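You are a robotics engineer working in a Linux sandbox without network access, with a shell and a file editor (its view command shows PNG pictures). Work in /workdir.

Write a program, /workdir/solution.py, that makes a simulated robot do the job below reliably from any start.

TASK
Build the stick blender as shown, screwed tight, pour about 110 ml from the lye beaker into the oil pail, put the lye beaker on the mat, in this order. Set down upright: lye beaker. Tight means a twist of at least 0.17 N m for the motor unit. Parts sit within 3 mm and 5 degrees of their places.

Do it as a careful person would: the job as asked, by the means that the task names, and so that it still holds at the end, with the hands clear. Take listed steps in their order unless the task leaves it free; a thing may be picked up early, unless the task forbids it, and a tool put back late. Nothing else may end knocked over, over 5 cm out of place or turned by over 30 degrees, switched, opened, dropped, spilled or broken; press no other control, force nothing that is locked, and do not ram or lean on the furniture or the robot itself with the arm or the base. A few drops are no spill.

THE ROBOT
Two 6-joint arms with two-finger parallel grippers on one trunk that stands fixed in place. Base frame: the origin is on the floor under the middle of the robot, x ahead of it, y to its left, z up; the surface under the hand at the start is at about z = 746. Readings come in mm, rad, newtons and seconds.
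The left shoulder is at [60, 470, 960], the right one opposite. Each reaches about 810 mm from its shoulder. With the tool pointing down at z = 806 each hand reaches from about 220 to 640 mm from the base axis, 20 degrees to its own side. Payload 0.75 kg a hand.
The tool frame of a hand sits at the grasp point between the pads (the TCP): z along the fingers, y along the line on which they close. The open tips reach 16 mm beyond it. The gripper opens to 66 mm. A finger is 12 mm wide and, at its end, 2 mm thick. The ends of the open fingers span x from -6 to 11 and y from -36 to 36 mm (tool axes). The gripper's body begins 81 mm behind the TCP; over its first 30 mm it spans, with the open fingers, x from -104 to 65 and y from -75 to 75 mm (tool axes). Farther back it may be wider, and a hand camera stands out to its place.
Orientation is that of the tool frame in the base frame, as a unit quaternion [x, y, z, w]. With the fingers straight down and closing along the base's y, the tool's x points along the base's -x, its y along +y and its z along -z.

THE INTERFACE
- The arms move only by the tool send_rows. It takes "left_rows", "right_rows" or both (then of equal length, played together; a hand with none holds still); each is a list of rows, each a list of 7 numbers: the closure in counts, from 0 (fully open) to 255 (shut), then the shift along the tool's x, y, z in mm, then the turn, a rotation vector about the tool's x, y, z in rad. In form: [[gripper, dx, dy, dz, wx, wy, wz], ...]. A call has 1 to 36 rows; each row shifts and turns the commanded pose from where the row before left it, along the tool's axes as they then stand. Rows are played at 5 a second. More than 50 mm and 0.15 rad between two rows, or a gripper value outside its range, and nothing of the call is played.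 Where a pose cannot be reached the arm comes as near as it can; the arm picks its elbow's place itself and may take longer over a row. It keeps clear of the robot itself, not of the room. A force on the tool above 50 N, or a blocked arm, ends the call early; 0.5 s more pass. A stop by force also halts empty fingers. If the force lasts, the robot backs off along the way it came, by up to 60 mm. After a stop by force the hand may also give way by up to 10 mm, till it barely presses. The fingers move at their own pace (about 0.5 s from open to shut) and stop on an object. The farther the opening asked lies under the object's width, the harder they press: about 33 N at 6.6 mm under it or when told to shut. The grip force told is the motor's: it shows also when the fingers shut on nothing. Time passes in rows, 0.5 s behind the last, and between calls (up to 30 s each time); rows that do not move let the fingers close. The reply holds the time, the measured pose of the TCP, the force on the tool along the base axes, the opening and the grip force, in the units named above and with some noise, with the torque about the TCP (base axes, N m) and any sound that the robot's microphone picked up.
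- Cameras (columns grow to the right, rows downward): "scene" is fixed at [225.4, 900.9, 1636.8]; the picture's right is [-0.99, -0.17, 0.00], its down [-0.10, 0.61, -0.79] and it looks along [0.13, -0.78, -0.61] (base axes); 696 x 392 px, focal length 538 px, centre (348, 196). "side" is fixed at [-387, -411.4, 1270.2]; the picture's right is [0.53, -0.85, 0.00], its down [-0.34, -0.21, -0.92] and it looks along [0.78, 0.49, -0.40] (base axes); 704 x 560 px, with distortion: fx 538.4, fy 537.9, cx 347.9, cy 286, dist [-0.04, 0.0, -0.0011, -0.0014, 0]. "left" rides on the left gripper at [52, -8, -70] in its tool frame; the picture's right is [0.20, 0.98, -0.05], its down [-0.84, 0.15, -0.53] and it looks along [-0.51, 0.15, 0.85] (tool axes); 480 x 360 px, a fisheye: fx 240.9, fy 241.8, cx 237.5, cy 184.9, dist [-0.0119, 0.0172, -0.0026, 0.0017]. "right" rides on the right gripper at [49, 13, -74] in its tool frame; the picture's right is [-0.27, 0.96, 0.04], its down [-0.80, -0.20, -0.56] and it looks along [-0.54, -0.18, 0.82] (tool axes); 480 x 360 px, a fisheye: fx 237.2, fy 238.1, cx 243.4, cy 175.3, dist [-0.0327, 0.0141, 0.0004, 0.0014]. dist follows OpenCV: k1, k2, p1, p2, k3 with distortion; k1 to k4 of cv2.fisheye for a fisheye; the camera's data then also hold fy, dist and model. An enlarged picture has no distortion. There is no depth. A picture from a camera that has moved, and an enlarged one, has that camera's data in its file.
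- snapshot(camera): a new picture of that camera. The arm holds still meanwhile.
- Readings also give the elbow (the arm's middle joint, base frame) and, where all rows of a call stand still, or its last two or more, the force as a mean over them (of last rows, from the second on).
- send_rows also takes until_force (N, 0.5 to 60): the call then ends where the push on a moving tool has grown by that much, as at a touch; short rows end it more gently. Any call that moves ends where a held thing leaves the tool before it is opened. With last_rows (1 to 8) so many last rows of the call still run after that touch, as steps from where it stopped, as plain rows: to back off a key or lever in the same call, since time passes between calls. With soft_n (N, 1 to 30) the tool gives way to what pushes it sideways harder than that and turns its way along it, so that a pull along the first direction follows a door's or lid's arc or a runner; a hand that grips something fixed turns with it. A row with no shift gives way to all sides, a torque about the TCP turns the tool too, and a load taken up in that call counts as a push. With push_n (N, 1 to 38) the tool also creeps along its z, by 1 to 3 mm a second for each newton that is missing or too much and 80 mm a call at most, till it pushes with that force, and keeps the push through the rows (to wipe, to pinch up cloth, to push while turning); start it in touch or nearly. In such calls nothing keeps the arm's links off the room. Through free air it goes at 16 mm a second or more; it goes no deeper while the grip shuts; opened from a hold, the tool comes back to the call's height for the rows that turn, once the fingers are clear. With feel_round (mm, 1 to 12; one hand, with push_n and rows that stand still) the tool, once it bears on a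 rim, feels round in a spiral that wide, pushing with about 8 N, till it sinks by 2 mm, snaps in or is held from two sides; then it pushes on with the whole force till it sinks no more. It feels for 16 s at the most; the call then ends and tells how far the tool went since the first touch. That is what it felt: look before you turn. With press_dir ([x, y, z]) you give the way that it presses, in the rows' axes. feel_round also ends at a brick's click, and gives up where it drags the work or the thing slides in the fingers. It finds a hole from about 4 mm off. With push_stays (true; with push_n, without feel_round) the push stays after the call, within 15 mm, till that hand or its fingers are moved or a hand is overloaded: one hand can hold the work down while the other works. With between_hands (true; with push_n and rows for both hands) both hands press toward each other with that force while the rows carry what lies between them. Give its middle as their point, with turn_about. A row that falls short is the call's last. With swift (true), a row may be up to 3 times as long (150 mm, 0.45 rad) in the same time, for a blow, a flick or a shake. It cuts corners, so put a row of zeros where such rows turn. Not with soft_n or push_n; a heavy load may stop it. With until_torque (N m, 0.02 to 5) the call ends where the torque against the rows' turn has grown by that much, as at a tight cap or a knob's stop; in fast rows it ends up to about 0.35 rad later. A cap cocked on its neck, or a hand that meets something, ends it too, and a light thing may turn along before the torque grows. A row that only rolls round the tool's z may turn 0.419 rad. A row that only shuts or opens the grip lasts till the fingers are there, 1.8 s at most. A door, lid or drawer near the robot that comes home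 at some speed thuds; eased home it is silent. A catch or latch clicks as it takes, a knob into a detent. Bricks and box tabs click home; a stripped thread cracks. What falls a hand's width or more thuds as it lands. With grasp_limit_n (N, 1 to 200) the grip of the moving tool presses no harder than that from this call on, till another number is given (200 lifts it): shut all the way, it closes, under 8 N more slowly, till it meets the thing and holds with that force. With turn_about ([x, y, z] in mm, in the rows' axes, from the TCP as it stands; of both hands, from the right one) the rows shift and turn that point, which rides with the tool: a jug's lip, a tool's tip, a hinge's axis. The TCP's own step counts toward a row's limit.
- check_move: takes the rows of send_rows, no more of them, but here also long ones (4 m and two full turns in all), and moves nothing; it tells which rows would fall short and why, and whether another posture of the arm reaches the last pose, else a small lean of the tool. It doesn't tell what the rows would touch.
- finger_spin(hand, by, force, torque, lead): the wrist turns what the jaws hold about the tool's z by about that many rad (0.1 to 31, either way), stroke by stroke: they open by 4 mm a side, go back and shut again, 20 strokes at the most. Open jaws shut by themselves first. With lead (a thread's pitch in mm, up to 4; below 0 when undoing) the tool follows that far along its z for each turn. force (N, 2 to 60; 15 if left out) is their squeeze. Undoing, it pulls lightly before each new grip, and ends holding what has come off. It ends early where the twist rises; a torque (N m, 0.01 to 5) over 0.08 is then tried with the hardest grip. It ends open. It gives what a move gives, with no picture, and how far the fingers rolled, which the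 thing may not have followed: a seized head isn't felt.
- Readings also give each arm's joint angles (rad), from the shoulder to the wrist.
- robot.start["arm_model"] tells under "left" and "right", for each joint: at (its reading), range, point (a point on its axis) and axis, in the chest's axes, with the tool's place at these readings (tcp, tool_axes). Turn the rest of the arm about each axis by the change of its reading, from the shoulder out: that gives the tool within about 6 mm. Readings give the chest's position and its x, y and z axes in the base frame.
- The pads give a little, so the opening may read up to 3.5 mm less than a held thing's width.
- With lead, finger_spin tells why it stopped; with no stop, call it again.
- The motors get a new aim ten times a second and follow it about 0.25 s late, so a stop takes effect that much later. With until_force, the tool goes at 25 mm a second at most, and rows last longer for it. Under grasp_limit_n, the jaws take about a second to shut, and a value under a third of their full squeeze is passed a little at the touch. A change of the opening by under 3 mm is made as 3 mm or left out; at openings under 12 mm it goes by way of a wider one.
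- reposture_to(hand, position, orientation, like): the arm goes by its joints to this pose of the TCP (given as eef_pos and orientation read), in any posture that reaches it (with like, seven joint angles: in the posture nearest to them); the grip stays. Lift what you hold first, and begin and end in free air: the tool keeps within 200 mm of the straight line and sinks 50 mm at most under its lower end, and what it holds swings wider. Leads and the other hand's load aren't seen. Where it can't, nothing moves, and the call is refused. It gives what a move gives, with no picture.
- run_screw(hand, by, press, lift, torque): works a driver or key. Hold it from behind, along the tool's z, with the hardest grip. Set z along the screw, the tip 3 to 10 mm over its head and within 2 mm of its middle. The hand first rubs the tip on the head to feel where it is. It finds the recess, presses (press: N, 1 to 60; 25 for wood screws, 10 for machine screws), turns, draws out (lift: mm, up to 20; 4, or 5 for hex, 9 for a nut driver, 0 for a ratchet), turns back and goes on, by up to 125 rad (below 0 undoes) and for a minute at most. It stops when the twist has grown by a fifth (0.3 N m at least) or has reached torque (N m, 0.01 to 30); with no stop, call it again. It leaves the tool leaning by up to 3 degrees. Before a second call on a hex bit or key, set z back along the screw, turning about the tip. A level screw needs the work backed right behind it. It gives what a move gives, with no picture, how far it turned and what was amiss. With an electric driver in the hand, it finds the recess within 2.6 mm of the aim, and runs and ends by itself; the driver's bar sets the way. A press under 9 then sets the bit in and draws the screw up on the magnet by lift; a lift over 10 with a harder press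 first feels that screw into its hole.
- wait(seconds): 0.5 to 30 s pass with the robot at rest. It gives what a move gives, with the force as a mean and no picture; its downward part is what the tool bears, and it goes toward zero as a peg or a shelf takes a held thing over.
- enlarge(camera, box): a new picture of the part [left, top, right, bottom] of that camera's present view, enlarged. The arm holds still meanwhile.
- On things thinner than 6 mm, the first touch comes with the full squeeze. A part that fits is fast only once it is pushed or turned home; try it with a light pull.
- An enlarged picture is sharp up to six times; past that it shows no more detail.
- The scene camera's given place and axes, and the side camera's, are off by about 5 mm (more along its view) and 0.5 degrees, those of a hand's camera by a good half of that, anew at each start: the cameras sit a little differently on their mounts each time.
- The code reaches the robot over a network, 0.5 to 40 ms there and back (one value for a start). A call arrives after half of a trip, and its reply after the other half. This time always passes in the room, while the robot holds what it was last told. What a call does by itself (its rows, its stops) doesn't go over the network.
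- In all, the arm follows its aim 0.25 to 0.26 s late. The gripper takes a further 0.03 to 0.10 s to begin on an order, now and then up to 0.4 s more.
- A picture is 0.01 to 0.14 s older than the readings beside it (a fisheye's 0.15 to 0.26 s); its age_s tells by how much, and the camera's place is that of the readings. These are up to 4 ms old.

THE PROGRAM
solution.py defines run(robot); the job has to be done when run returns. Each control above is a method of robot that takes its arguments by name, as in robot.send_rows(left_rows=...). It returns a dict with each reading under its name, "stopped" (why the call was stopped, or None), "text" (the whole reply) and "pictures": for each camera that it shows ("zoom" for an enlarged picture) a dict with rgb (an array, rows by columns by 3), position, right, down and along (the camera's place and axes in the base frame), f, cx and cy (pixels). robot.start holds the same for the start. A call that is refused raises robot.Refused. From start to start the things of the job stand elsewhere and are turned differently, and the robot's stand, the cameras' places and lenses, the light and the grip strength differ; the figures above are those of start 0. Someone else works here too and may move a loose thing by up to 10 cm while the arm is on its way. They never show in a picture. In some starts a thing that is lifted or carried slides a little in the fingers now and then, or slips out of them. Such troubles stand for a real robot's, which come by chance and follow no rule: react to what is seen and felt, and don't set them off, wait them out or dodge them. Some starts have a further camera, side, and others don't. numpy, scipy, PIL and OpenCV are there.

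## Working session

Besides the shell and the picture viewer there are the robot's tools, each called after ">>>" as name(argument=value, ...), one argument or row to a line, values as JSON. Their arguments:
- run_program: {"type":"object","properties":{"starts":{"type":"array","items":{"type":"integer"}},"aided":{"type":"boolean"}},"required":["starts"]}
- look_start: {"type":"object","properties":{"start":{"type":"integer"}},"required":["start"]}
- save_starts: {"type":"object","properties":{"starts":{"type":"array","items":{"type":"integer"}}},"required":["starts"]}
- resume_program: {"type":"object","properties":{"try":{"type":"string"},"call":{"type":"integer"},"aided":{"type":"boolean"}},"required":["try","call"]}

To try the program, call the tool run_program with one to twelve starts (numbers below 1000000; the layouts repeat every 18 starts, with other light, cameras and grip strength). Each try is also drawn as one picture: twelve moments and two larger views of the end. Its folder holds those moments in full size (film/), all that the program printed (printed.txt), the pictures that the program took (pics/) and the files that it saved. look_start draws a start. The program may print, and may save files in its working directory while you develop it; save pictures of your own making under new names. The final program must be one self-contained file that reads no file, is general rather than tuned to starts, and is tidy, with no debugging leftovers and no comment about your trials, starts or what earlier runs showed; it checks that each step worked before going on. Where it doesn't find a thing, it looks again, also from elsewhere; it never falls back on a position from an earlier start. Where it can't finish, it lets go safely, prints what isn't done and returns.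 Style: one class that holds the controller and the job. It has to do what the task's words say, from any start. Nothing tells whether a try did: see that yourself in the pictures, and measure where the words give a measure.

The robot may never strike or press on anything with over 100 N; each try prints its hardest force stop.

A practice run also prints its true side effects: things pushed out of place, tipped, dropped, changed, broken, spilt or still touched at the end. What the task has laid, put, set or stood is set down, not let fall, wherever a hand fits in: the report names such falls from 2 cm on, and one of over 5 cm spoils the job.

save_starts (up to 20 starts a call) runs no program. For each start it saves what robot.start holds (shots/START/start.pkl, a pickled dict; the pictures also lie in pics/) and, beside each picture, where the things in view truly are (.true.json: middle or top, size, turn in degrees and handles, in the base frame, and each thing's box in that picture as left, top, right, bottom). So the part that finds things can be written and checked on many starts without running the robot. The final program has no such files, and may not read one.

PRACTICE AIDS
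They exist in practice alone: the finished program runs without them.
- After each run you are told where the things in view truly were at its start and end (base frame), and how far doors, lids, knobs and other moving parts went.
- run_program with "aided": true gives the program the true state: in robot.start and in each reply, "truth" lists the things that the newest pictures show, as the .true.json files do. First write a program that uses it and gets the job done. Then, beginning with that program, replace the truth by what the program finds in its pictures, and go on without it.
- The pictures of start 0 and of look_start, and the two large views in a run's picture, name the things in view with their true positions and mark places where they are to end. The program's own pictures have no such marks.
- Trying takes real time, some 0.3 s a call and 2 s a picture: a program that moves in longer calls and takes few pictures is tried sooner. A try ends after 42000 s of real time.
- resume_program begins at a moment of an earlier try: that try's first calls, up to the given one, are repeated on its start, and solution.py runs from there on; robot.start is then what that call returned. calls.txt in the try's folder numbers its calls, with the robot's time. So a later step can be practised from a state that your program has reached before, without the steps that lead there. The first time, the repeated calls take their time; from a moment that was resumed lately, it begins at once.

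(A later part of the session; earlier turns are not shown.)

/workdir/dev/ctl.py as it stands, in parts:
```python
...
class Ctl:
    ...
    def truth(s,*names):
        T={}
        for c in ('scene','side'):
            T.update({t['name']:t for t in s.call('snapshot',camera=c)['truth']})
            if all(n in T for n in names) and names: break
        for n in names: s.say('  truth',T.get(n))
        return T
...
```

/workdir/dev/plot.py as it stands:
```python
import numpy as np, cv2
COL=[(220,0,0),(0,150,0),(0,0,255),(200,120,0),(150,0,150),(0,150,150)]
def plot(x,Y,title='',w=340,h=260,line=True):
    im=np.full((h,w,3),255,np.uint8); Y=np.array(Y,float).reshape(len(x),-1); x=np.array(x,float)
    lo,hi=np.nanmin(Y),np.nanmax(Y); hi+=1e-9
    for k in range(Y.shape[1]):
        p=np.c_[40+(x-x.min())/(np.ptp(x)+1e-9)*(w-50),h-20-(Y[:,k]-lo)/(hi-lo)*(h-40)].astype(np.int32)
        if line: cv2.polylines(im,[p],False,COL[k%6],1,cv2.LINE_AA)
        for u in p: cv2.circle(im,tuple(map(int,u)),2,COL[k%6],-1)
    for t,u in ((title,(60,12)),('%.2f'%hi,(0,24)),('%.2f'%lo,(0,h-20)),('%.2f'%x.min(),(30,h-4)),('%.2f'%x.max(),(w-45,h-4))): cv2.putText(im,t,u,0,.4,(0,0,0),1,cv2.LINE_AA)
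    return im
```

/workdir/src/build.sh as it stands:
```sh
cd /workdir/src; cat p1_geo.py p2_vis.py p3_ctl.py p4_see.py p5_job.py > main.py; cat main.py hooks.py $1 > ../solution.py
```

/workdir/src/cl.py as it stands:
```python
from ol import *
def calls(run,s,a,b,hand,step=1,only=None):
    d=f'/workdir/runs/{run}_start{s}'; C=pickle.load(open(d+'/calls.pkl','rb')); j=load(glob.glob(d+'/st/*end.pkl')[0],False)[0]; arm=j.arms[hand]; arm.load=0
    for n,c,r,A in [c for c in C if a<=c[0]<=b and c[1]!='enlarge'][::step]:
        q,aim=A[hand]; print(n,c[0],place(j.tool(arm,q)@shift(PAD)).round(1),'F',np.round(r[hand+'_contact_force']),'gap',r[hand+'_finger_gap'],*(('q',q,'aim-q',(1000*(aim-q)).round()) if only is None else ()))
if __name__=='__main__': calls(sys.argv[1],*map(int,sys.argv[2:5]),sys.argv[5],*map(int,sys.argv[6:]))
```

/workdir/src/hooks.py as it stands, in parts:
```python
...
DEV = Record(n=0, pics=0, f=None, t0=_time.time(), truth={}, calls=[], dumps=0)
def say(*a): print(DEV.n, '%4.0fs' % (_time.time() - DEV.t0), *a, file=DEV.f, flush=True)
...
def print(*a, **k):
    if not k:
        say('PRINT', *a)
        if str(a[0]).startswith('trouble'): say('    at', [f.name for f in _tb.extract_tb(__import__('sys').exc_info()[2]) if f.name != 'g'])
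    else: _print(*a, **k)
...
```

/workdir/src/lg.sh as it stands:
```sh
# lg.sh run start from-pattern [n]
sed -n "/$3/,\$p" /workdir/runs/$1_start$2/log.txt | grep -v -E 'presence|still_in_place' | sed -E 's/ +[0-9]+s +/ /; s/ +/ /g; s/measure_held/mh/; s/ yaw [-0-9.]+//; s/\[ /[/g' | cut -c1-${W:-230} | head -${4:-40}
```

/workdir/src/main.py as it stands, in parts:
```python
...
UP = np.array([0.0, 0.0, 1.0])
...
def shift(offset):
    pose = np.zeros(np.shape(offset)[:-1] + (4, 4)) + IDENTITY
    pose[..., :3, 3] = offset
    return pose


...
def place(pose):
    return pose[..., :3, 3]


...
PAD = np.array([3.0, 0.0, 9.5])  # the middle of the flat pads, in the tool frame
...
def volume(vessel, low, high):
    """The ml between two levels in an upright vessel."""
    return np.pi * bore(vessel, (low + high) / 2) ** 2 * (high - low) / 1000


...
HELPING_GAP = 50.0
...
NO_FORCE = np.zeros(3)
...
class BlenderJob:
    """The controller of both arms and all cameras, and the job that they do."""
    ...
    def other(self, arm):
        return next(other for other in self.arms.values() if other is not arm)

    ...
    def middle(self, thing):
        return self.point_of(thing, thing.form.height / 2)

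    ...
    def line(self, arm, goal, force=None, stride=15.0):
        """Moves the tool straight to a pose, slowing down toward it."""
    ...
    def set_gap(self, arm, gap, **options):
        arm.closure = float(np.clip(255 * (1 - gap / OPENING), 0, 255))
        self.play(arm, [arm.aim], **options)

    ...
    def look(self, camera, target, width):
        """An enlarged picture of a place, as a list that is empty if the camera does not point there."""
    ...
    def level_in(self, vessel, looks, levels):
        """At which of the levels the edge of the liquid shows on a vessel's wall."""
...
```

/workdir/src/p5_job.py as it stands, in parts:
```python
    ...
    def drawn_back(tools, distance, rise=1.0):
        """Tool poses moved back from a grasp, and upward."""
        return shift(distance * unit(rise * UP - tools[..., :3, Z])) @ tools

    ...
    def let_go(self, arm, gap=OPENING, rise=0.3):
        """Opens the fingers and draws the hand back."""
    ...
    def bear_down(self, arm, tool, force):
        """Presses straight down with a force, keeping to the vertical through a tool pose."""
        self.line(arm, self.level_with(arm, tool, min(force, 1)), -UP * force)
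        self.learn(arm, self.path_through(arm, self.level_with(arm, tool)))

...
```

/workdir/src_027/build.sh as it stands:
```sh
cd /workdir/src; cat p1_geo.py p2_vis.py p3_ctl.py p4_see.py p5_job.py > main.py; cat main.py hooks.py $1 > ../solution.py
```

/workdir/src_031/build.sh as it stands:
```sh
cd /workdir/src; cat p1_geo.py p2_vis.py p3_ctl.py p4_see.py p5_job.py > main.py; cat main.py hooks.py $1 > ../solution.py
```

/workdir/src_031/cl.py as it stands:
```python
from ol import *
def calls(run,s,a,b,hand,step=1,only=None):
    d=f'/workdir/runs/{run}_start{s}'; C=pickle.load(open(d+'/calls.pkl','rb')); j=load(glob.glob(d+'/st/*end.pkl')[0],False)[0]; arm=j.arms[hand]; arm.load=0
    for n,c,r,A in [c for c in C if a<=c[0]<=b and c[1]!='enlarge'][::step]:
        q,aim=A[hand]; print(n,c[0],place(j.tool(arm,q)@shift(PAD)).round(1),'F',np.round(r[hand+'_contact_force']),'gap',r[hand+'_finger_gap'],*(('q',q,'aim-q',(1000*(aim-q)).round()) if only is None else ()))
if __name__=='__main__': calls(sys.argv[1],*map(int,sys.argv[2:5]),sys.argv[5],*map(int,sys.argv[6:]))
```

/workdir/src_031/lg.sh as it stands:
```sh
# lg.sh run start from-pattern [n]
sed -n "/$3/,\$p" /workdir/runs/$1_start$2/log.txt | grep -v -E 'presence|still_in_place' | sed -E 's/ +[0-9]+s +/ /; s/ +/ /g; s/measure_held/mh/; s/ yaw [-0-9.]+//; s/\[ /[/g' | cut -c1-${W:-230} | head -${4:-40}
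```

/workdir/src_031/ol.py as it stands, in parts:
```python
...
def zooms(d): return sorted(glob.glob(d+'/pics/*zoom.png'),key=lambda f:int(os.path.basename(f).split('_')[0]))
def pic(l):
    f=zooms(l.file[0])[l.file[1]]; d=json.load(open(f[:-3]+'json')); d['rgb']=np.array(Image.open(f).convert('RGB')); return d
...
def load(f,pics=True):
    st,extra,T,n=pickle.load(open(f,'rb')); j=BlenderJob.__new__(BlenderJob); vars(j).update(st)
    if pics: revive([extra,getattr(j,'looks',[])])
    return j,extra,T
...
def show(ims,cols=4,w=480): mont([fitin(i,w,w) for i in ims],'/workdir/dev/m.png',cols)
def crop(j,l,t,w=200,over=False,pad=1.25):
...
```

```bash
cd /workdir/src && W=170 sh lg.sh 032 16 '= motor' 16; cat ../runs/032_start16/screw.txt | cut -c1-80 | tail -12; python cl.py 032 16 531 555 left 1 0
```

```text
481 mount =========== motor 075_mount.pkl
481 choose_grasp motor margin 6.0 left cost 5.59 pitch 0.35 q [-0.63 0.69 1.37 0.03 0.61 2.21]
507 lift W 9.8 
516 mh 0.39 n=4 pad [0.2 0.7 69.5] motor [510.6 -28. 279.6] tilt 1.0 | true-est [-0.6 -0.3 0.4] tilt 1 078 foot [-0.7 0.1 68.3] 
522 mh 0.40 n=4 pad [0.1 0.5 69.3] motor [509.9 -29.4 266.7] tilt 0.5 | true-est [0.1 -0.8 0.3] tilt 0 079 foot [-1. -1.5 55.4] 
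536 lower 4.3 
541 mh 0.41 n=4 pad [0.3 0.4 69.3] motor [510.3 -27.2 215.7] tilt 0.2 | true-est [-0.3 -0.1 0.3] tilt 0 080 foot [-0.3 -0.1 4.5] 
555 close_on False gap 0.0 
555 PRINT trouble: the motor is not between the fingers
555 at ['attempt', 'mount', 'screw_on', 'screw']
555 tidy_up =========== 082_tidy_up.pkl
562 mount =========== motor 083_mount.pkl
565 PRINT trouble: the motor is not in its seat
565 at ['attempt', 'mount', 'check_seat']
565 tidy_up =========== 085_tidy_up.pkl
576 find motor False 086
10 0.00 0.31 0.04 motor 116.0 shaft 69.0 rel 47.0 dz 128.0 tilt 1 
20 0.00 0.01 0.05 
531 s [511.2 -27.  232.5] F [ 2. -2.  0.] gap 54.7
532 s [511.  -26.6 228.7] F [-1.  1.  0.] gap 54.7
533 s [510.8 -26.8 225.6] F [-1.  2.  0.] gap 54.7
534 s [510.5 -26.9 224.5] F [ 0. -2.  1.] gap 54.7
535 s [510.8 -27.3 223.2] F [-1. -0.  1.] gap 54.7
536 s [511.1 -27.5 223.3] F [ 1. -2.  4.] gap 54.7
537 w [511.3 -27.5 223.4] F [ 1. -2.  4.] gap 54.7
542 s [511.4 -27.4 223.4] F [ 0. -2.  3.] gap 54.7
543 s [509.9 -26.4 223.4] F [  8. -10.  10.] gap 54.7
544 w [509.9 -26.4 223.4] F [10. -9. 11.] gap 54.7
546 s [512.1 -27.7 221.7] F [-1. -4. 23.] gap 54.7
547 s [512.6 -27.8 222. ] F [-3.  2.  1.] gap 54.7
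548 s [513.2 -27.2 221.9] F [-4.  1. -1.] gap 65.7
549 s [511.6 -26.  226.6] F [-8. 12.  2.] gap 65.7
550 s [511.  -28.4 226.7] F [-6.  9.  3.] gap 65.7
551 s [511.  -27.1 224. ] F [-0.  3.  3.] gap 65.7
552 s [511.1 -27.4 223.5] F [-1.  1.  5.] gap 57.7
553 s [511.1 -27.6 224. ] F [ 2. -2.  4.] gap 52.6
554 s [511.  -26.4 222.2] F [-4.  4.  3.] gap 0.0
555 w [511.  -26.4 222.1] F [-2.  4.  2.] gap 0.0
```

```bash
cd /workdir/src && python cl.py 032 16 541 551 left 1 | cut -c1-170; rm -f ../dev/m.png; cat > t2.py <<'E'
from ol import *
d='/workdir/runs/032_start16'
j,ex,T=load(glob.glob(d+'/st/080*')[0]); L=ex[1]; Z_=zooms(d); n=L[-1].file[1]
print({k:(v.get('centre'),v.get('tilt'),v['yaw']) for k,v in T.items() if k in('motor unit','blender shaft')})
show([pic(l)['rgb'] for l in L]+[np.array(Image.open(f).convert('RGB')) for f in Z_[n+1:n+3]],3,400)
E
python t2.py
```

```text
542 s [511.4 -27.4 223.4] F [ 0. -2.  3.] gap 54.7 q [-0.93  0.61  1.42  1.74  0.42 -1.92] aim-q [ 13.  -2.   7.  51.   3. -48.]
543 s [509.9 -26.4 223.4] F [  8. -10.  10.] gap 54.7 q [-0.86  0.57  1.48  2.17  0.22 -2.25] aim-q [ 14.  19.  25.  80. -21. -84.]
544 w [509.9 -26.4 223.4] F [10. -9. 11.] gap 54.7 q [-0.86  0.57  1.48  2.17  0.22 -2.25] aim-q [ 14.  19.  25.  78. -21. -84.]
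546 s [512.1 -27.7 221.7] F [-1. -4. 23.] gap 54.7 q [-0.79  0.58  1.48 -2.85  0.15  2.88] aim-q [ 18.  56.  22.  22.  -1. -17.]
547 s [512.6 -27.8 222. ] F [-3.  2.  1.] gap 54.7 q [-0.79  0.58  1.47 -2.88  0.13  2.9 ] aim-q [15. -6. -5. 24. 13. -7.]
548 s [513.2 -27.2 221.9] F [-4.  1. -1.] gap 65.7 q [-0.79  0.58  1.47 -2.87  0.13  2.9 ] aim-q [14. -6. -5. 17. 13. -3.]
549 s [511.6 -26.  226.6] F [-8. 12.  2.] gap 65.7 q [-0.93  0.6   1.43  1.73  0.42 -1.9 ] aim-q [  8.   0. -10.  20.  -1. -14.]
550 s [511.  -28.4 226.7] F [-6.  9.  3.] gap 65.7 q [-0.93  0.61  1.42  1.74  0.41 -1.91] aim-q [  8.   1.  -6.  40.  -6. -34.]
551 s [511.  -27.1 224. ] F [-0.  3.  3.] gap 65.7 q [-0.93  0.61  1.42  1.73  0.42 -1.91] aim-q [  9.   0.   8.  49.  -1. -39.]
{'blender shaft': ([513.0, -30.0, 829.0], 0, 69.0), 'motor unit': ([512.0, -29.0, 957.0], 0, 126.0)}
```

View /workdir/dev/m.png

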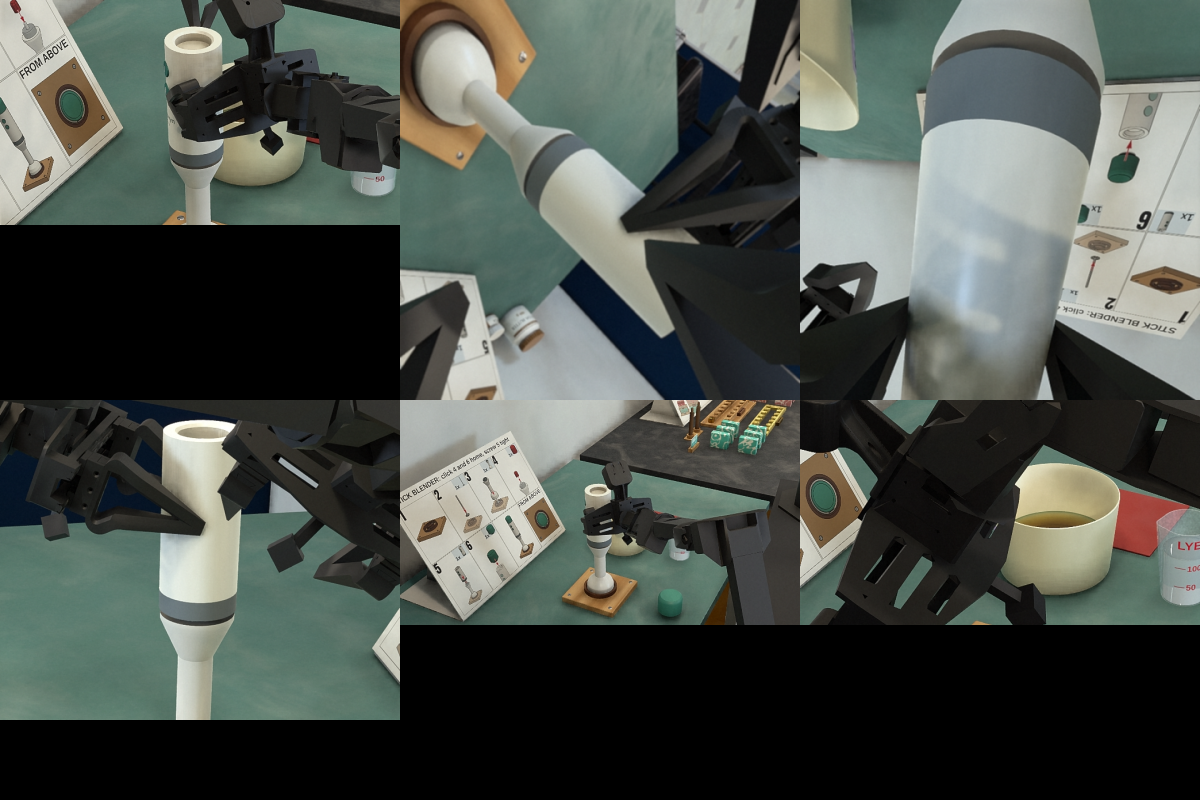

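```bash
cd /workdir/src && for s in 23 24 33; do echo $s; tail -n +57 ../runs/032_start$s/screw.txt | cut -c1-80; done; python cl.py 032 33 608 637 left 1 0; python cl.py 032 33 612 637 right 1 0
```

```text
23
70 0.72 0.88 -0.50 motor -5.0 shaft 7.0 rel 348.0 dz 126.0 tilt 1 
80 0.66 0.87 -0.58 motor -16.0 shaft -3.0 rel 347.0 dz 126.0 tilt 1 
90 0.46 0.69 -0.32 motor -26.0 shaft -14.0 rel 348.0 dz 126.0 tilt 1 
24
70 0.28 -0.19 0.38 motor -49.0 shaft -1.0 rel 312.0 dz 126.0 tilt 0 
80 0.41 -0.40 0.44 motor -59.0 shaft -10.0 rel 311.0 dz 126.0 tilt 0 
90 0.20 -0.21 0.30 motor -69.0 shaft -20.0 rel 311.0 dz 126.0 tilt 0 
33
70 0.51 -0.34 0.64 motor -46.0 shaft -5.0 rel 319.0 dz 131.0 tilt 0 
80 0.79 -0.62 0.81 motor -56.0 shaft -15.0 rel 319.0 dz 131.0 tilt 1 
90 0.81 -0.68 0.81 motor -65.0 shaft -24.0 rel 319.0 dz 130.0 tilt 1 
608 s [447.8  22.3 104.5] F [-1.  0.  4.] gap 25.7
609 w [447.8  22.3 104.5] F [-1.  1.  5.] gap 25.7
610 s [447.8  22.3 104.5] F [-1.  2.  5.] gap 25.7
611 s [447.8  22.3 104.5] F [-1.  2.  6.] gap 25.7
612 s [447.8  22.3 104.5] F [-1.  2.  5.] gap 25.7
613 w [447.8  22.3 104.5] F [0. 2. 4.] gap 25.7
614 s [447.2  21.6 104.6] F [-1.  1.  4.] gap 24.5
615 w [447.2  21.6 104.6] F [0. 1. 5.] gap 24.5
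617 s [447.1  21.1 104.5] F [0. 1. 4.] gap 24.7
618 w [447.1  21.1 104.5] F [1. 0. 5.] gap 24.7
620 s [447.6  21.1 104.9] F [ 5. -1.  4.] gap 25.4
621 w [447.6  21.1 104.9] F [ 3. -1.  3.] gap 25.4
623 s [447.6  21.1 104.9] F [1. 2. 5.] gap 25.4
624 s [447.5  21.1 104.9] F [2. 0. 4.] gap 25.4
625 s [447.5  21.1 104.8] F [-2.  2.  0.] gap 32.4
626 s [447.3  20.8 104.9] F [ 1. -0.  2.] gap 50.4
627 s [393.7  53.2 121.6] F [ 6. -9. -7.] gap 50.4
628 s [393.7  53.2 121.6] F [ 6. -8. -7.] gap 50.4
629 s [393.7  53.2 121.6] F [ 6. -9. -7.] gap 50.4
630 s [393.7  53.2 121.6] F [ 6. -8. -7.] gap 50.4
631 s [391.9  53.1 120.8] F [ 4. -8. -9.] gap 50.6
632 w [391.9  53.1 120.8] F [ 4. -7. -7.] gap 50.6
637 w [391.9  53.1 120.8] F [ 3. -6. -9.] gap 50.6
612 s [448.7  23.9 271.6] F [0. 1. 1.] gap 57.4
613 w [448.7  23.9 271.6] F [ 0. -1. -0.] gap 57.4
614 s [446.5  24.6 271.7] F [10.  6. 10.] gap 57.4
615 w [446.7  24.6 271.8] F [ 9.  7. 11.] gap 57.4
617 s [446.3  24.9 271.7] F [10.  8. 10.] gap 57.4
618 w [446.4  24.8 271.7] F [ 8.  8. 10.] gap 57.4
620 s [444.1  26.4 272.1] F [ 8. 11. 12.] gap 57.4
621 w [444.2  26.5 272.1] F [ 7. 11. 12.] gap 57.4
623 s [443.9  26.5 272.1] F [8. 8. 0.] gap 57.4
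624 s [443.9  26.5 272.1] F [ 8.  8. -0.] gap 57.4
625 s [444.1  26.4 272.1] F [8. 9. 0.] gap 57.6
626 s [444.1  26.4 272.1] F [ 8.  8. -0.] gap 57.6
627 s [444.1  26.4 272.1] F [ 8.  8. -0.] gap 57.6
628 s [444.1  26.4 272.1] F [ 8.  8. -0.] gap 57.6
629 s [444.5  26.2 272.2] F [ 1. -0. -1.] gap 64.6
630 s [444.5  26.2 272.2] F [ 0. -1. -1.] gap 64.6
631 s [418.9  -3.6 321.9] F [10. 12.  2.] gap 64.6
632 w [418.8  -3.8 322.2] F [10. 13.  0.] gap 64.6
637 w [418.8  -3.8 322.2] F [10. 12.  1.] gap 64.6
```

```bash
cd /workdir/src && rm -f ../dev/m.png; python cl.py 032 33 623 632 right 1 | cut -c1-170; cat > t2.py <<'E'
from ol import *
d='/workdir/runs/032_start33'
C=pickle.load(open(d+'/calls.pkl','rb')); E=[c for c in C if c[1]=='enlarge']; Z_=zooms(d); ims=[]
for k,c in enumerate(E):
    if 600<c[0]<638:
        print(c[0],[(t['name'][-5:],t.get('centre'),t.get('tilt'),t['yaw']) for t in c[2]['truth'] if t['name'] in('motor unit','blender shaft')])
        if c[0]>=619: ims.append(np.array(Image.open(Z_[k]).convert('RGB')))
show(ims,3,450)
E
python t2.py
```

```text
623 s [443.9  26.5 272.1] F [8. 8. 0.] gap 57.4 q [ 0.92  0.41  1.33 -0.05  0.54  0.05] aim-q [  3. -50.   5.  -2.  -9.  -1.]
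624 s [443.9  26.5 272.1] F [ 8.  8. -0.] gap 57.4 q [ 0.92  0.41  1.33 -0.05  0.54  0.05] aim-q [  3. -50.   5.  -2.  -9.  -1.]
625 s [444.1  26.4 272.1] F [8. 9. 0.] gap 57.6 q [ 0.92  0.41  1.33 -0.06  0.54  0.05] aim-q [  3. -50.   5.   2.  -9.  -6.]
626 s [444.1  26.4 272.1] F [ 8.  8. -0.] gap 57.6 q [ 0.92  0.41  1.33 -0.06  0.54  0.05] aim-q [  3. -50.   5.   2.  -9.  -6.]
627 s [444.1  26.4 272.1] F [ 8.  8. -0.] gap 57.6 q [ 0.92  0.41  1.33 -0.06  0.54  0.05] aim-q [  3. -50.   5.   2.  -9.  -6.]
628 s [444.1  26.4 272.1] F [ 8.  8. -0.] gap 57.6 q [ 0.92  0.41  1.33 -0.06  0.54  0.05] aim-q [  3. -50.   5.  -3. -10.   1.]
629 s [444.5  26.2 272.2] F [ 1. -0. -1.] gap 64.6 q [ 0.92  0.41  1.33 -0.06  0.54  0.05] aim-q [  4. -51.   6.  -2. -10.   1.]
630 s [444.5  26.2 272.2] F [ 0. -1. -1.] gap 64.6 q [ 0.92  0.41  1.33 -0.06  0.54  0.05] aim-q [  4. -51.   6.  -2. -10.   1.]
631 s [418.9  -3.6 321.9] F [10. 12.  2.] gap 64.6 q [ 0.92  0.25  1.41 -0.05  0.62  0.05] aim-q [  4. -52.  10.  -4.  -3.  -2.]
632 w [418.8  -3.8 322.2] F [10. 13.  0.] gap 64.6 q [ 0.92  0.25  1.41 -0.05  0.62  0.05] aim-q [  4. -51.  10.  -4.  -3.  -2.]
616 [('shaft', [444.0, 24.0, 844.0], 0, -5.0), (' unit', [444.0, 24.0, 975.0], 0, -46.0)]
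619 [('shaft', [444.0, 24.0, 844.0], 0, -15.0), (' unit', [443.0, 24.0, 975.0], 1, -56.0)]
622 [('shaft', [443.0, 24.0, 845.0], 1, -24.0), (' unit', [441.0, 26.0, 975.0], 1, -65.0)]
633 [('shaft', [414.0, 33.0, 850.0], 27, -30.0), (' unit', [355.0, 45.0, 966.0], 27, -72.0)]
634 [('shaft', [414.0, 33.0, 850.0], 27, -30.0), (' unit', [355.0, 45.0, 966.0], 27, -72.0)]
635 [('shaft', [414.0, 33.0, 850.0], 27, -30.0), (' unit', [355.0, 45.0, 966.0], 27, -72.0)]
636 [('shaft', [414.0, 33.0, 850.0], 27, -30.0), (' unit', [355.0, 45.0, 966.0], 27, -72.0)]
```

View /workdir/dev/m.png

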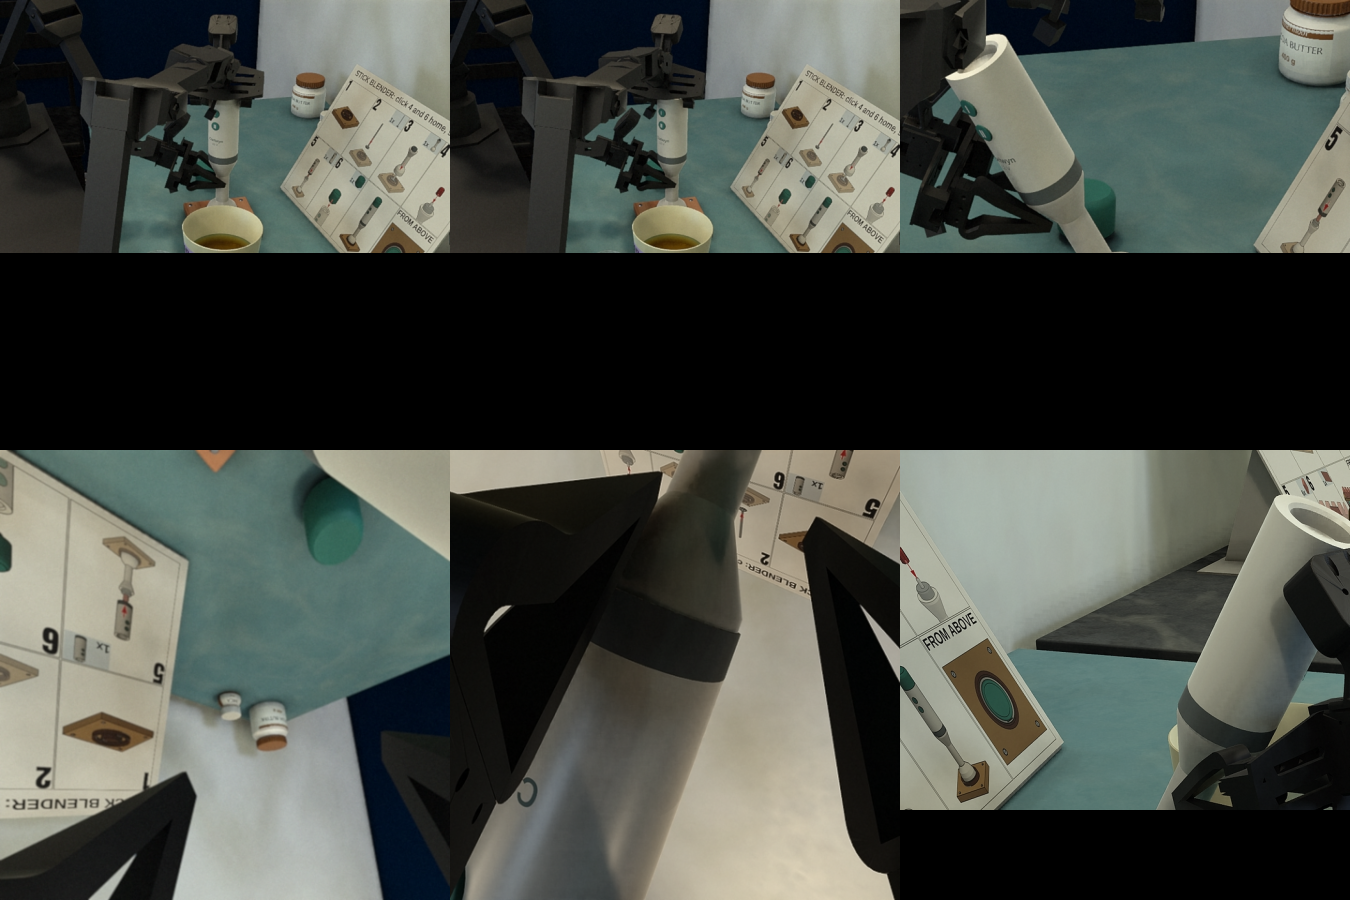

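```bash
cd /workdir/src && ls ../runs/032_start33/st/069*; sed -n '620,624p' ../runs/032_start33/calls.txt | cut -c1-100; ls ../runs/032_start33/st/069* | sed 's#\.\.#/workdir#' > resume.txt; cat > x1.py <<'E'
def _exp(self, first):
    C = {c[0]: c for c in _pickle.load(open('/workdir/runs/032_start33/calls.pkl', 'rb'))}
    for h, a in self.arms.items():
        a.q, a.aim = C[622][3][h]; a.closure = 255; a.way = np.where(a.q >= C[617][3][h][0], 1., -1.)
    arm, helper = self.arms['right'], self.arms['left']
    def rep(s):
        self.look(self.cameras['scene'], self.middle(self.things['motor']), 420); self.look(self.cameras['side'], self.middle(self.things['motor']) + UP * 60, 200)
        say(s, place(self.tool(arm) @ shift(PAD)).round(1), arm.gap, [(DEV.truth[n]['centre'], DEV.truth[n]['tilt'], DEV.truth[n]['yaw']) for n in ('motor unit', 'blender shaft')])
    rep('start'); self.bear_down(arm, self.tool(arm), 0); rep('unloaded')
    self.let_go(helper, HELPING_GAP, rise=0); rep('helper gone')
    self.look(self.cameras['left'], self.middle(self.things['jig']), 120)
    tool = self.tool(arm); self.line(arm, tool, NO_FORCE); self.set_gap(arm, arm.gap + 7); rep('open')
    for d in (4, 8, 14, 20, 30, 45, 65):
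        self.line(arm, self.drawn_back(tool, d, .3)); rep(d)
BlenderJob.run = _exp
E
sh build.sh x1.py
```

```text
../runs/032_start33/st/069_screw.pkl
620 737.1 s send_rows
621 738.2 s wait
622 738.2 s enlarge
623 739.2 s send_rows
624 740.1 s send_rows
```

>>> resume_program(
  try="032_start33",
  call=622,
  aided=true,
)

```text
start 33: the program ran to its end; ended at 770 s after 46 calls; force stops 0; side effects: none; picture: runs/033_start33/film.png
truly, at the start (base frame, mm): beater rod middle [546.0, -11.0, 830.0], turned 59.0 degrees; blender shaft middle [323.0, 207.0, 827.0], turned 141.0 degrees; drive coupling middle [416.0, 262.0, 762.0], turned -117.0 degrees; motor unit middle [266.0, 44.0, 780.0], turned -90.0 degrees; battery pack middle [481.0, 192.0, 777.0], turned 88.0 degrees; lye beaker middle [242.0, -172.0, 799.0], turned 98.0 degrees; oil pail middle [384.0, -118.0, 799.0], turned -86.0 degrees; mat top [404.0, -324.0, 754.0], turned -100.0 degrees
truly, at the end (base frame, mm): beater rod middle [445.0, 24.0, 856.0], turned 26.0 degrees; blender shaft middle [445.0, 23.0, 844.0], turned -25.0 degrees; drive coupling middle [445.0, 24.0, 936.0], turned -157.0 degrees; motor unit middle [445.0, 23.0, 975.0], turned -66.0 degrees; battery pack middle [481.0, 192.0, 777.0], turned 88.0 degrees; lye beaker middle [242.0, -172.0, 799.0], turned 98.0 degrees; oil pail middle [384.0, -118.0, 799.0], turned -86.0 degrees; mat top [404.0, -324.0, 754.0], turned -100.0 degrees; leaflet middle [721.0, -117.0, 891.0], turned -91.0 degrees
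```

```bash
cd /workdir/runs && cat 033_start33/log.txt | cut -c1-160 | head -30
```

```text
574    2s start [444.2  26.5 272.1] 56.9 [([441.0, 26.0, 975.0], 1, -65.0), ([443.0, 24.0, 845.0], 1, -24.0)]
578    6s unloaded [443.8  26.6 272.2] 57.6 [([441.0, 26.0, 975.0], 1, -65.0), ([443.0, 25.0, 845.0], 1, -24.0)]
585   18s helper gone [443.9  26.5 272.2] 57.4 [([441.0, 26.0, 975.0], 1, -65.0), ([443.0, 25.0, 845.0], 1, -24.0)]
590   23s open [444.2  26.3 272.3] 64.6 [([443.0, 25.0, 975.0], 0, -65.0), ([444.0, 24.0, 844.0], 0, -24.0)]
594   27s 4 [442.8  24.4 272.4] 64.6 [([443.0, 24.0, 975.0], 0, -65.0), ([444.0, 24.0, 844.0], 0, -24.0)]
598   32s 8 [441.3  23.7 273.2] 64.4 [([442.0, 24.0, 975.0], 1, -65.0), ([443.0, 24.0, 845.0], 1, -24.0)]
602   36s 14 [438.1  18.6 284.9] 64.6 [([443.0, 24.0, 975.0], 1, -66.0), ([444.0, 23.0, 844.0], 1, -25.0)]
606   40s 20 [436.9  16.8 290.4] 64.6 [([444.0, 24.0, 975.0], 0, -66.0), ([445.0, 24.0, 844.0], 0, -25.0)]
610   42s 30 [432.5  12.8 297.2] 64.4 [([445.0, 23.0, 975.0], 0, -66.0), ([445.0, 23.0, 844.0], 0, -25.0)]
614   45s 45 [426.2   5.4 308.1] 64.4 [([445.0, 23.0, 975.0], 0, -66.0), ([445.0, 23.0, 844.0], 0, -25.0)]
618   47s 65 [418.1  -5.1 323.3] 64.4 [([445.0, 23.0, 975.0], 0, -66.0), ([445.0, 23.0, 844.0], 0, -25.0)]
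618   47s end cpu 2
```

```bash
cd /workdir/src && grep -h '!! send_rows None' ../runs/032_start{23,24,36}/log.txt | grep -v heard | sed 's/.*as far as the arm can: //' | cut -c1-250 | head -7; python cl.py 032 23 765 776 right 1 | sed -E 's/ F .*gap [0-9.]+//; s/ +/ /g'; python cl.py 032 36 350 357 left 1 | sed -E 's/ F .*gap [0-9.]+//; s/ +/ /g'; python cl.py 032 24 1020 1025 right 1 | sed -E 's/ F .*gap [0-9.]+//; s/ +/ /g'
```

```text
row 14 (row 14: the arm can't take that pose from this posture; short by 7.0 mm and 0.052 rad)"]
row 31 (row 31: the arm can't take that pose from this posture; short by 18.0 mm and 0.105 rad)"]
row 20 (row 20: joint 4 at its end (1 is at the shoulder); short by 23.0 mm and 0.157 rad)']
row 4 (row 4: joint 4 at its end (1 is at the shoulder); short by 6.0 mm and 0.07 rad)']
row 16 (row 16: the arm can't take that pose from this posture; short by 11.0 mm and 0.07 rad)"]
row 30 (row 30: joint 6 at its end (1 is at the shoulder); short by 11.0 mm and 0.07 rad)']
row 2 (row 2: joint 6 at its end (1 is at the shoulder); short by 18.0 mm and 0.122 rad)']
765 s [ 460.9 -116.9 355.2] q [ 0.38 0.34 1.34 1.14 1.31 -1.18] aim-q [ -3. 2. -27. 7. 13. 7.]
766 s [ 460.9 -116.9 355.2] q [ 0.38 0.34 1.34 1.14 1.31 -1.18] aim-q [ -3. 2. -27. 7. 13. 7.]
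767 s [ 380. -470.9 414.5] q [ 0. -0.46 1.77 0. 1.28 0. ] aim-q [ -9. -15. -14. -3. 10. 1.]
768 s [ 380. -470.6 414.6] q [ 0. -0.46 1.77 0. 1.28 0. ] aim-q [ -8. -15. -14. -5. 11. 3.]
769 s [ 518.1 -548.1 370.6] q [-0.17 -0.25 2.12 -1.02 0.01 0.34] aim-q [ -158. 181. 305. -702. -1115. 98.]
770 s [ 516.4 -548.4 363.7] q [-0.17 -0.24 2.13 -1.6 0.02 0.92] aim-q [ -159. 179. 301. -117. -1124. -486.]
771 s [ 518.2 -558. 374.4] q [-0.18 -0.24 2.13 0.43 -0. 2.51] aim-q [ -154. 178. 295. -2147. -1102. -2074.]
772 s [ 522.2 -556.7 466.4] q [-0.17 -0.24 2.14 -3.08 0.57 2.83] aim-q [ -165. 178. 292. 1356. -1672. -2393.]
773 s [ 286.3 -504.8 222.3] q [-0.21 -0.25 2.14 -3.06 -1.37 1.11] aim-q [-128. 180. 287. 1339. 269. -679.]
774 s [ 324. -524. 219.3] q [-0.24 -0.25 2.14 -3.06 -1.17 1.41] aim-q [ -93. 180. 288. 1341. 70. -969.]
775 s [ 356. -467.1 233.2] q [-0.24 -0.25 2.14 -2.72 -1.1 1.73] aim-q [ -96. 180. 285. 1005. -1. -1297.]
776 w [ 356. -467.1 233.2] q [-0.24 -0.25 2.14 -2.72 -1.1 1.73] aim-q [-7. 8. -2. 5. 2. 0.]
350 s [535.4 188.9 67. ] q [-0.6 0.68 1.39 0.26 0.84 0.47] aim-q [ -6. -68. -22. -18. 7. 14.]
351 s [550.9 176.7 233.5] q [-0.6 0.39 1.38 0.26 0.85 0.48] aim-q [ -4. -69. -14. -9. -3. 8.]
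352 s [559.1 117. 256.8] q [-0.61 0.35 1.55 -0.01 0.31 0.62] aim-q [ -5. -66. -4. -29. -13. 19.]
353 s [547.8 54.2 267.4] q [-0.69 0.41 1.56 -0.05 0.02 0.46] aim-q [-292. 133. 34. -836. -911. 197.]
354 s [550.2 56.9 260.9] q [-0.69 0.42 1.56 -0.82 0.02 1.24] aim-q [-293. 124. 35. -62. -908. -577.]
355 s [550.6 58.6 259.1] q [-0.69 0.42 1.57 -0.81 0.01 1.24] aim-q [-171. 29. 6. 1. -521. -370.]
356 s [564. 62.2 283.4] q [-0.69 0.42 1.57 -0.48 -0.12 0.86] aim-q [-173. 30. 4. -328. -390. 9.]
357 s [503.5 14.9 299.8] q [-0.98 0.54 1.6 -0.88 -0.88 0.66] aim-q [ -5. 1. -1. -1. -11. -8.]
1020 w [ 384.7 -462.7 421.7] q [-0. -0.45 1.76 0.01 1.29 -0. ] aim-q [ 7. -32. -8. -8. 11. 3.]
1021 s [ 384.7 -462.7 421.7] q [-0. -0.45 1.76 0.01 1.29 -0. ] aim-q [ 7. -32. -8. -8. 11. 3.]
1022 s [ 608.1 -542.4 438.9] q [-0.11 -0.03 1.77 -1.17 0.02 0.47] aim-q [ -125. 391. 40. -968. -1372. 216.]
1023 s [ 606.5 -542.3 428.7] q [-0.11 -0.03 1.79 -1.8 0.01 1.1 ] aim-q [ -122. 390. 25. -338. -1365. -411.]
1024 s [ 606.4 -542.2 428.7] q [-0.11 -0.03 1.79 -1.79 0.01 1.09] aim-q [ -122. 390. 25. -347. -1364. -404.]
1025 s [ 604. -552.4 433.9] q [-0.13 -0.04 1.79 -0.08 0.05 2.91] aim-q [ -108. 396. 24. -2061. -1407. -2228.]
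```

```bash
cd /workdir/runs && for s in 16 17 23 24 26 31 33 36; do echo "$s: $(grep -E ' check_seat' 032_start$s/log.txt | awk '{printf "%s %s; ",substr($5,1,3),$4}') | $(sed -n '/put_beaker/,$p' 032_start$s/log.txt | grep -E 'presence (beaker|mat)' | head -4 | awk '{printf "%s %s %s %s; ",$4,$5,$6,$7}')"; done; sed -n '/put_beaker/,$p' 032_start24/log.txt | head -12 | cut -c1-170; cd ../src; rm -f ../dev/m.png; cat > t2.py <<'E'
from ol import *
ims=[]
for s in (17,23,24,26,31,36):
    d=f'/workdir/runs/032_start{s}'; F=sorted(glob.glob(d+'/st/*.pkl')); k=[i for i,f in enumerate(F) if 'put_beaker' in f][0]
    for f in F[k:]:
        if 'presence' in f and load(f,False)[1][0].name=='beaker':
            j,ex,T=load(f); t,L=ex[:2]; row=[crop(j,l,t,230,pad=1.1) for l in L][:3]; ims+=row+[row[0]*0]*(3-len(row))
            lv=j.level_in(t,L,np.arange(3,30,.1)); print(s,'level %.1f'%lv,'%.1f ml'%volume('beaker',1.3,lv-.7),j.profile.max().round(2)); break
show(ims,6,230)
E
python t2.py
```

```text
16: rod 0.3; sha -0.0; cou 0.3;  | 
17: rod 0.2; sha 0.1; cou 1.1; mot 0.5; bat -0.7;  | mat 0.62/0.59 n=3 088; beaker 0.32/0.38 n=3 092; 
23: rod 0.0; sha -0.0; cou 0.5; mot 0.5; mot 0.6; bat -0.4;  | mat 0.68/0.73 n=3 091; beaker 0.11/0.38 n=3 095; 
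24: rod 0.1; sha -0.0; cou 1.2; mot 0.6; mot 0.6; bat 0.2;  | mat 0.53/0.59 n=3 113; beaker 0.18/0.51 n=3 117; beaker 0.11/0.51 n=2 128; beaker 0.13/0.51 n=2 137; 
26: rod 0.3; sha 0.2; cou 0.6; mot 0.5; bat -0.1;  | mat 0.68/0.68 n=3 091; beaker 0.21/0.33 n=3 095; 
31: rod 0.1; sha 0.1; cou 0.5; mot 0.9; bat -0.0;  | mat 0.45/0.59 n=3 090; beaker 0.22/0.30 n=3 094; 
33: rod 0.2; sha 0.1; cou 0.1; mot 0.9;  | 
36: rod 0.1; sha -0.1; cou -0.3; mot -0.5; bat -1.1;  | mat 0.60/0.69 n=3 089; beaker 0.32/0.37 n=3 093; 
873 1959s put_beaker_on_mat =========== 110_put_beaker_on_mat.pkl
877 1988s   carry_over beaker [ 464. -358.    3.] 111
884 1999s   presence mat 0.53/0.59 n=3 113
884 1999s   still_in_place mat [ 464.2 -360.4    1.5] tilt 0.0 | true-est [0.5 2.1 1.5] tilt None yaw -87.0 
888 2002s   measure_held 0.32 n=4 pad [ 0.2 -1.1 58. ] beaker [ 462.5 -358.7  165.6] tilt 0.4 | true-est [ 0.2  0.4 -1.6] tilt 1 yaw -13.0 114 
899 2016s   lower 0.7 
907 2022s   presence beaker 0.18/0.51 n=3 117
918 2031s   find beaker False 118
923 2036s   find beaker False 119
928 2040s   find beaker False 120
1019 2122s   find beaker False 121
1019 2122s PRINT trouble: the beaker is nowhere to be seen
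17 level 10.5 16.0 ml 0.28
23 level 3.4 2.6 ml 0.23
24 level 5.0 5.6 ml 0.24
26 level 10.1 15.2 ml 0.28
31 level 10.6 16.2 ml 0.23
36 level 3.5 2.8 ml 0.27
```

View /workdir/dev/m.png

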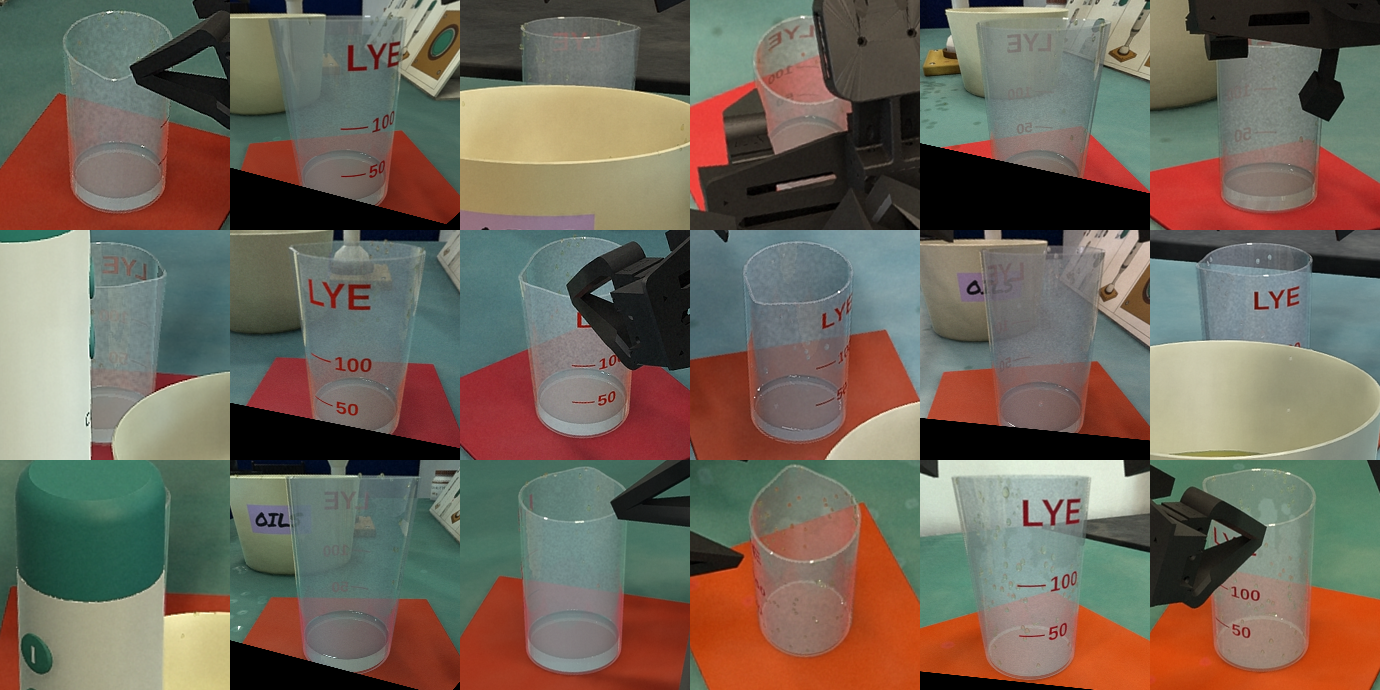

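```bash
cd /workdir/src; rm -f ../dev/m.png; cat > t2.py <<'E'
from ol import *
ims=[]
for s in (17,23,24,26,31,36):
    d=f'/workdir/runs/032_start{s}'; f=sorted(glob.glob(d+'/st/*level_in.pkl'))[-1]
    j,ex,T=load(f); L=ex[1]; w=j.other(j.things['beaker'].holder)
    ims+=[pic(l)['rgb'] for l in L if l.camera.name==w.name]
ims+=[np.array(Image.open(sorted(glob.glob(f'/workdir/runs/032_start{s}/film/*'))[-1]).convert('RGB')) for s in (23,31)]
show(ims,4,400)
E
python t2.py
```

```text
(no output)
```

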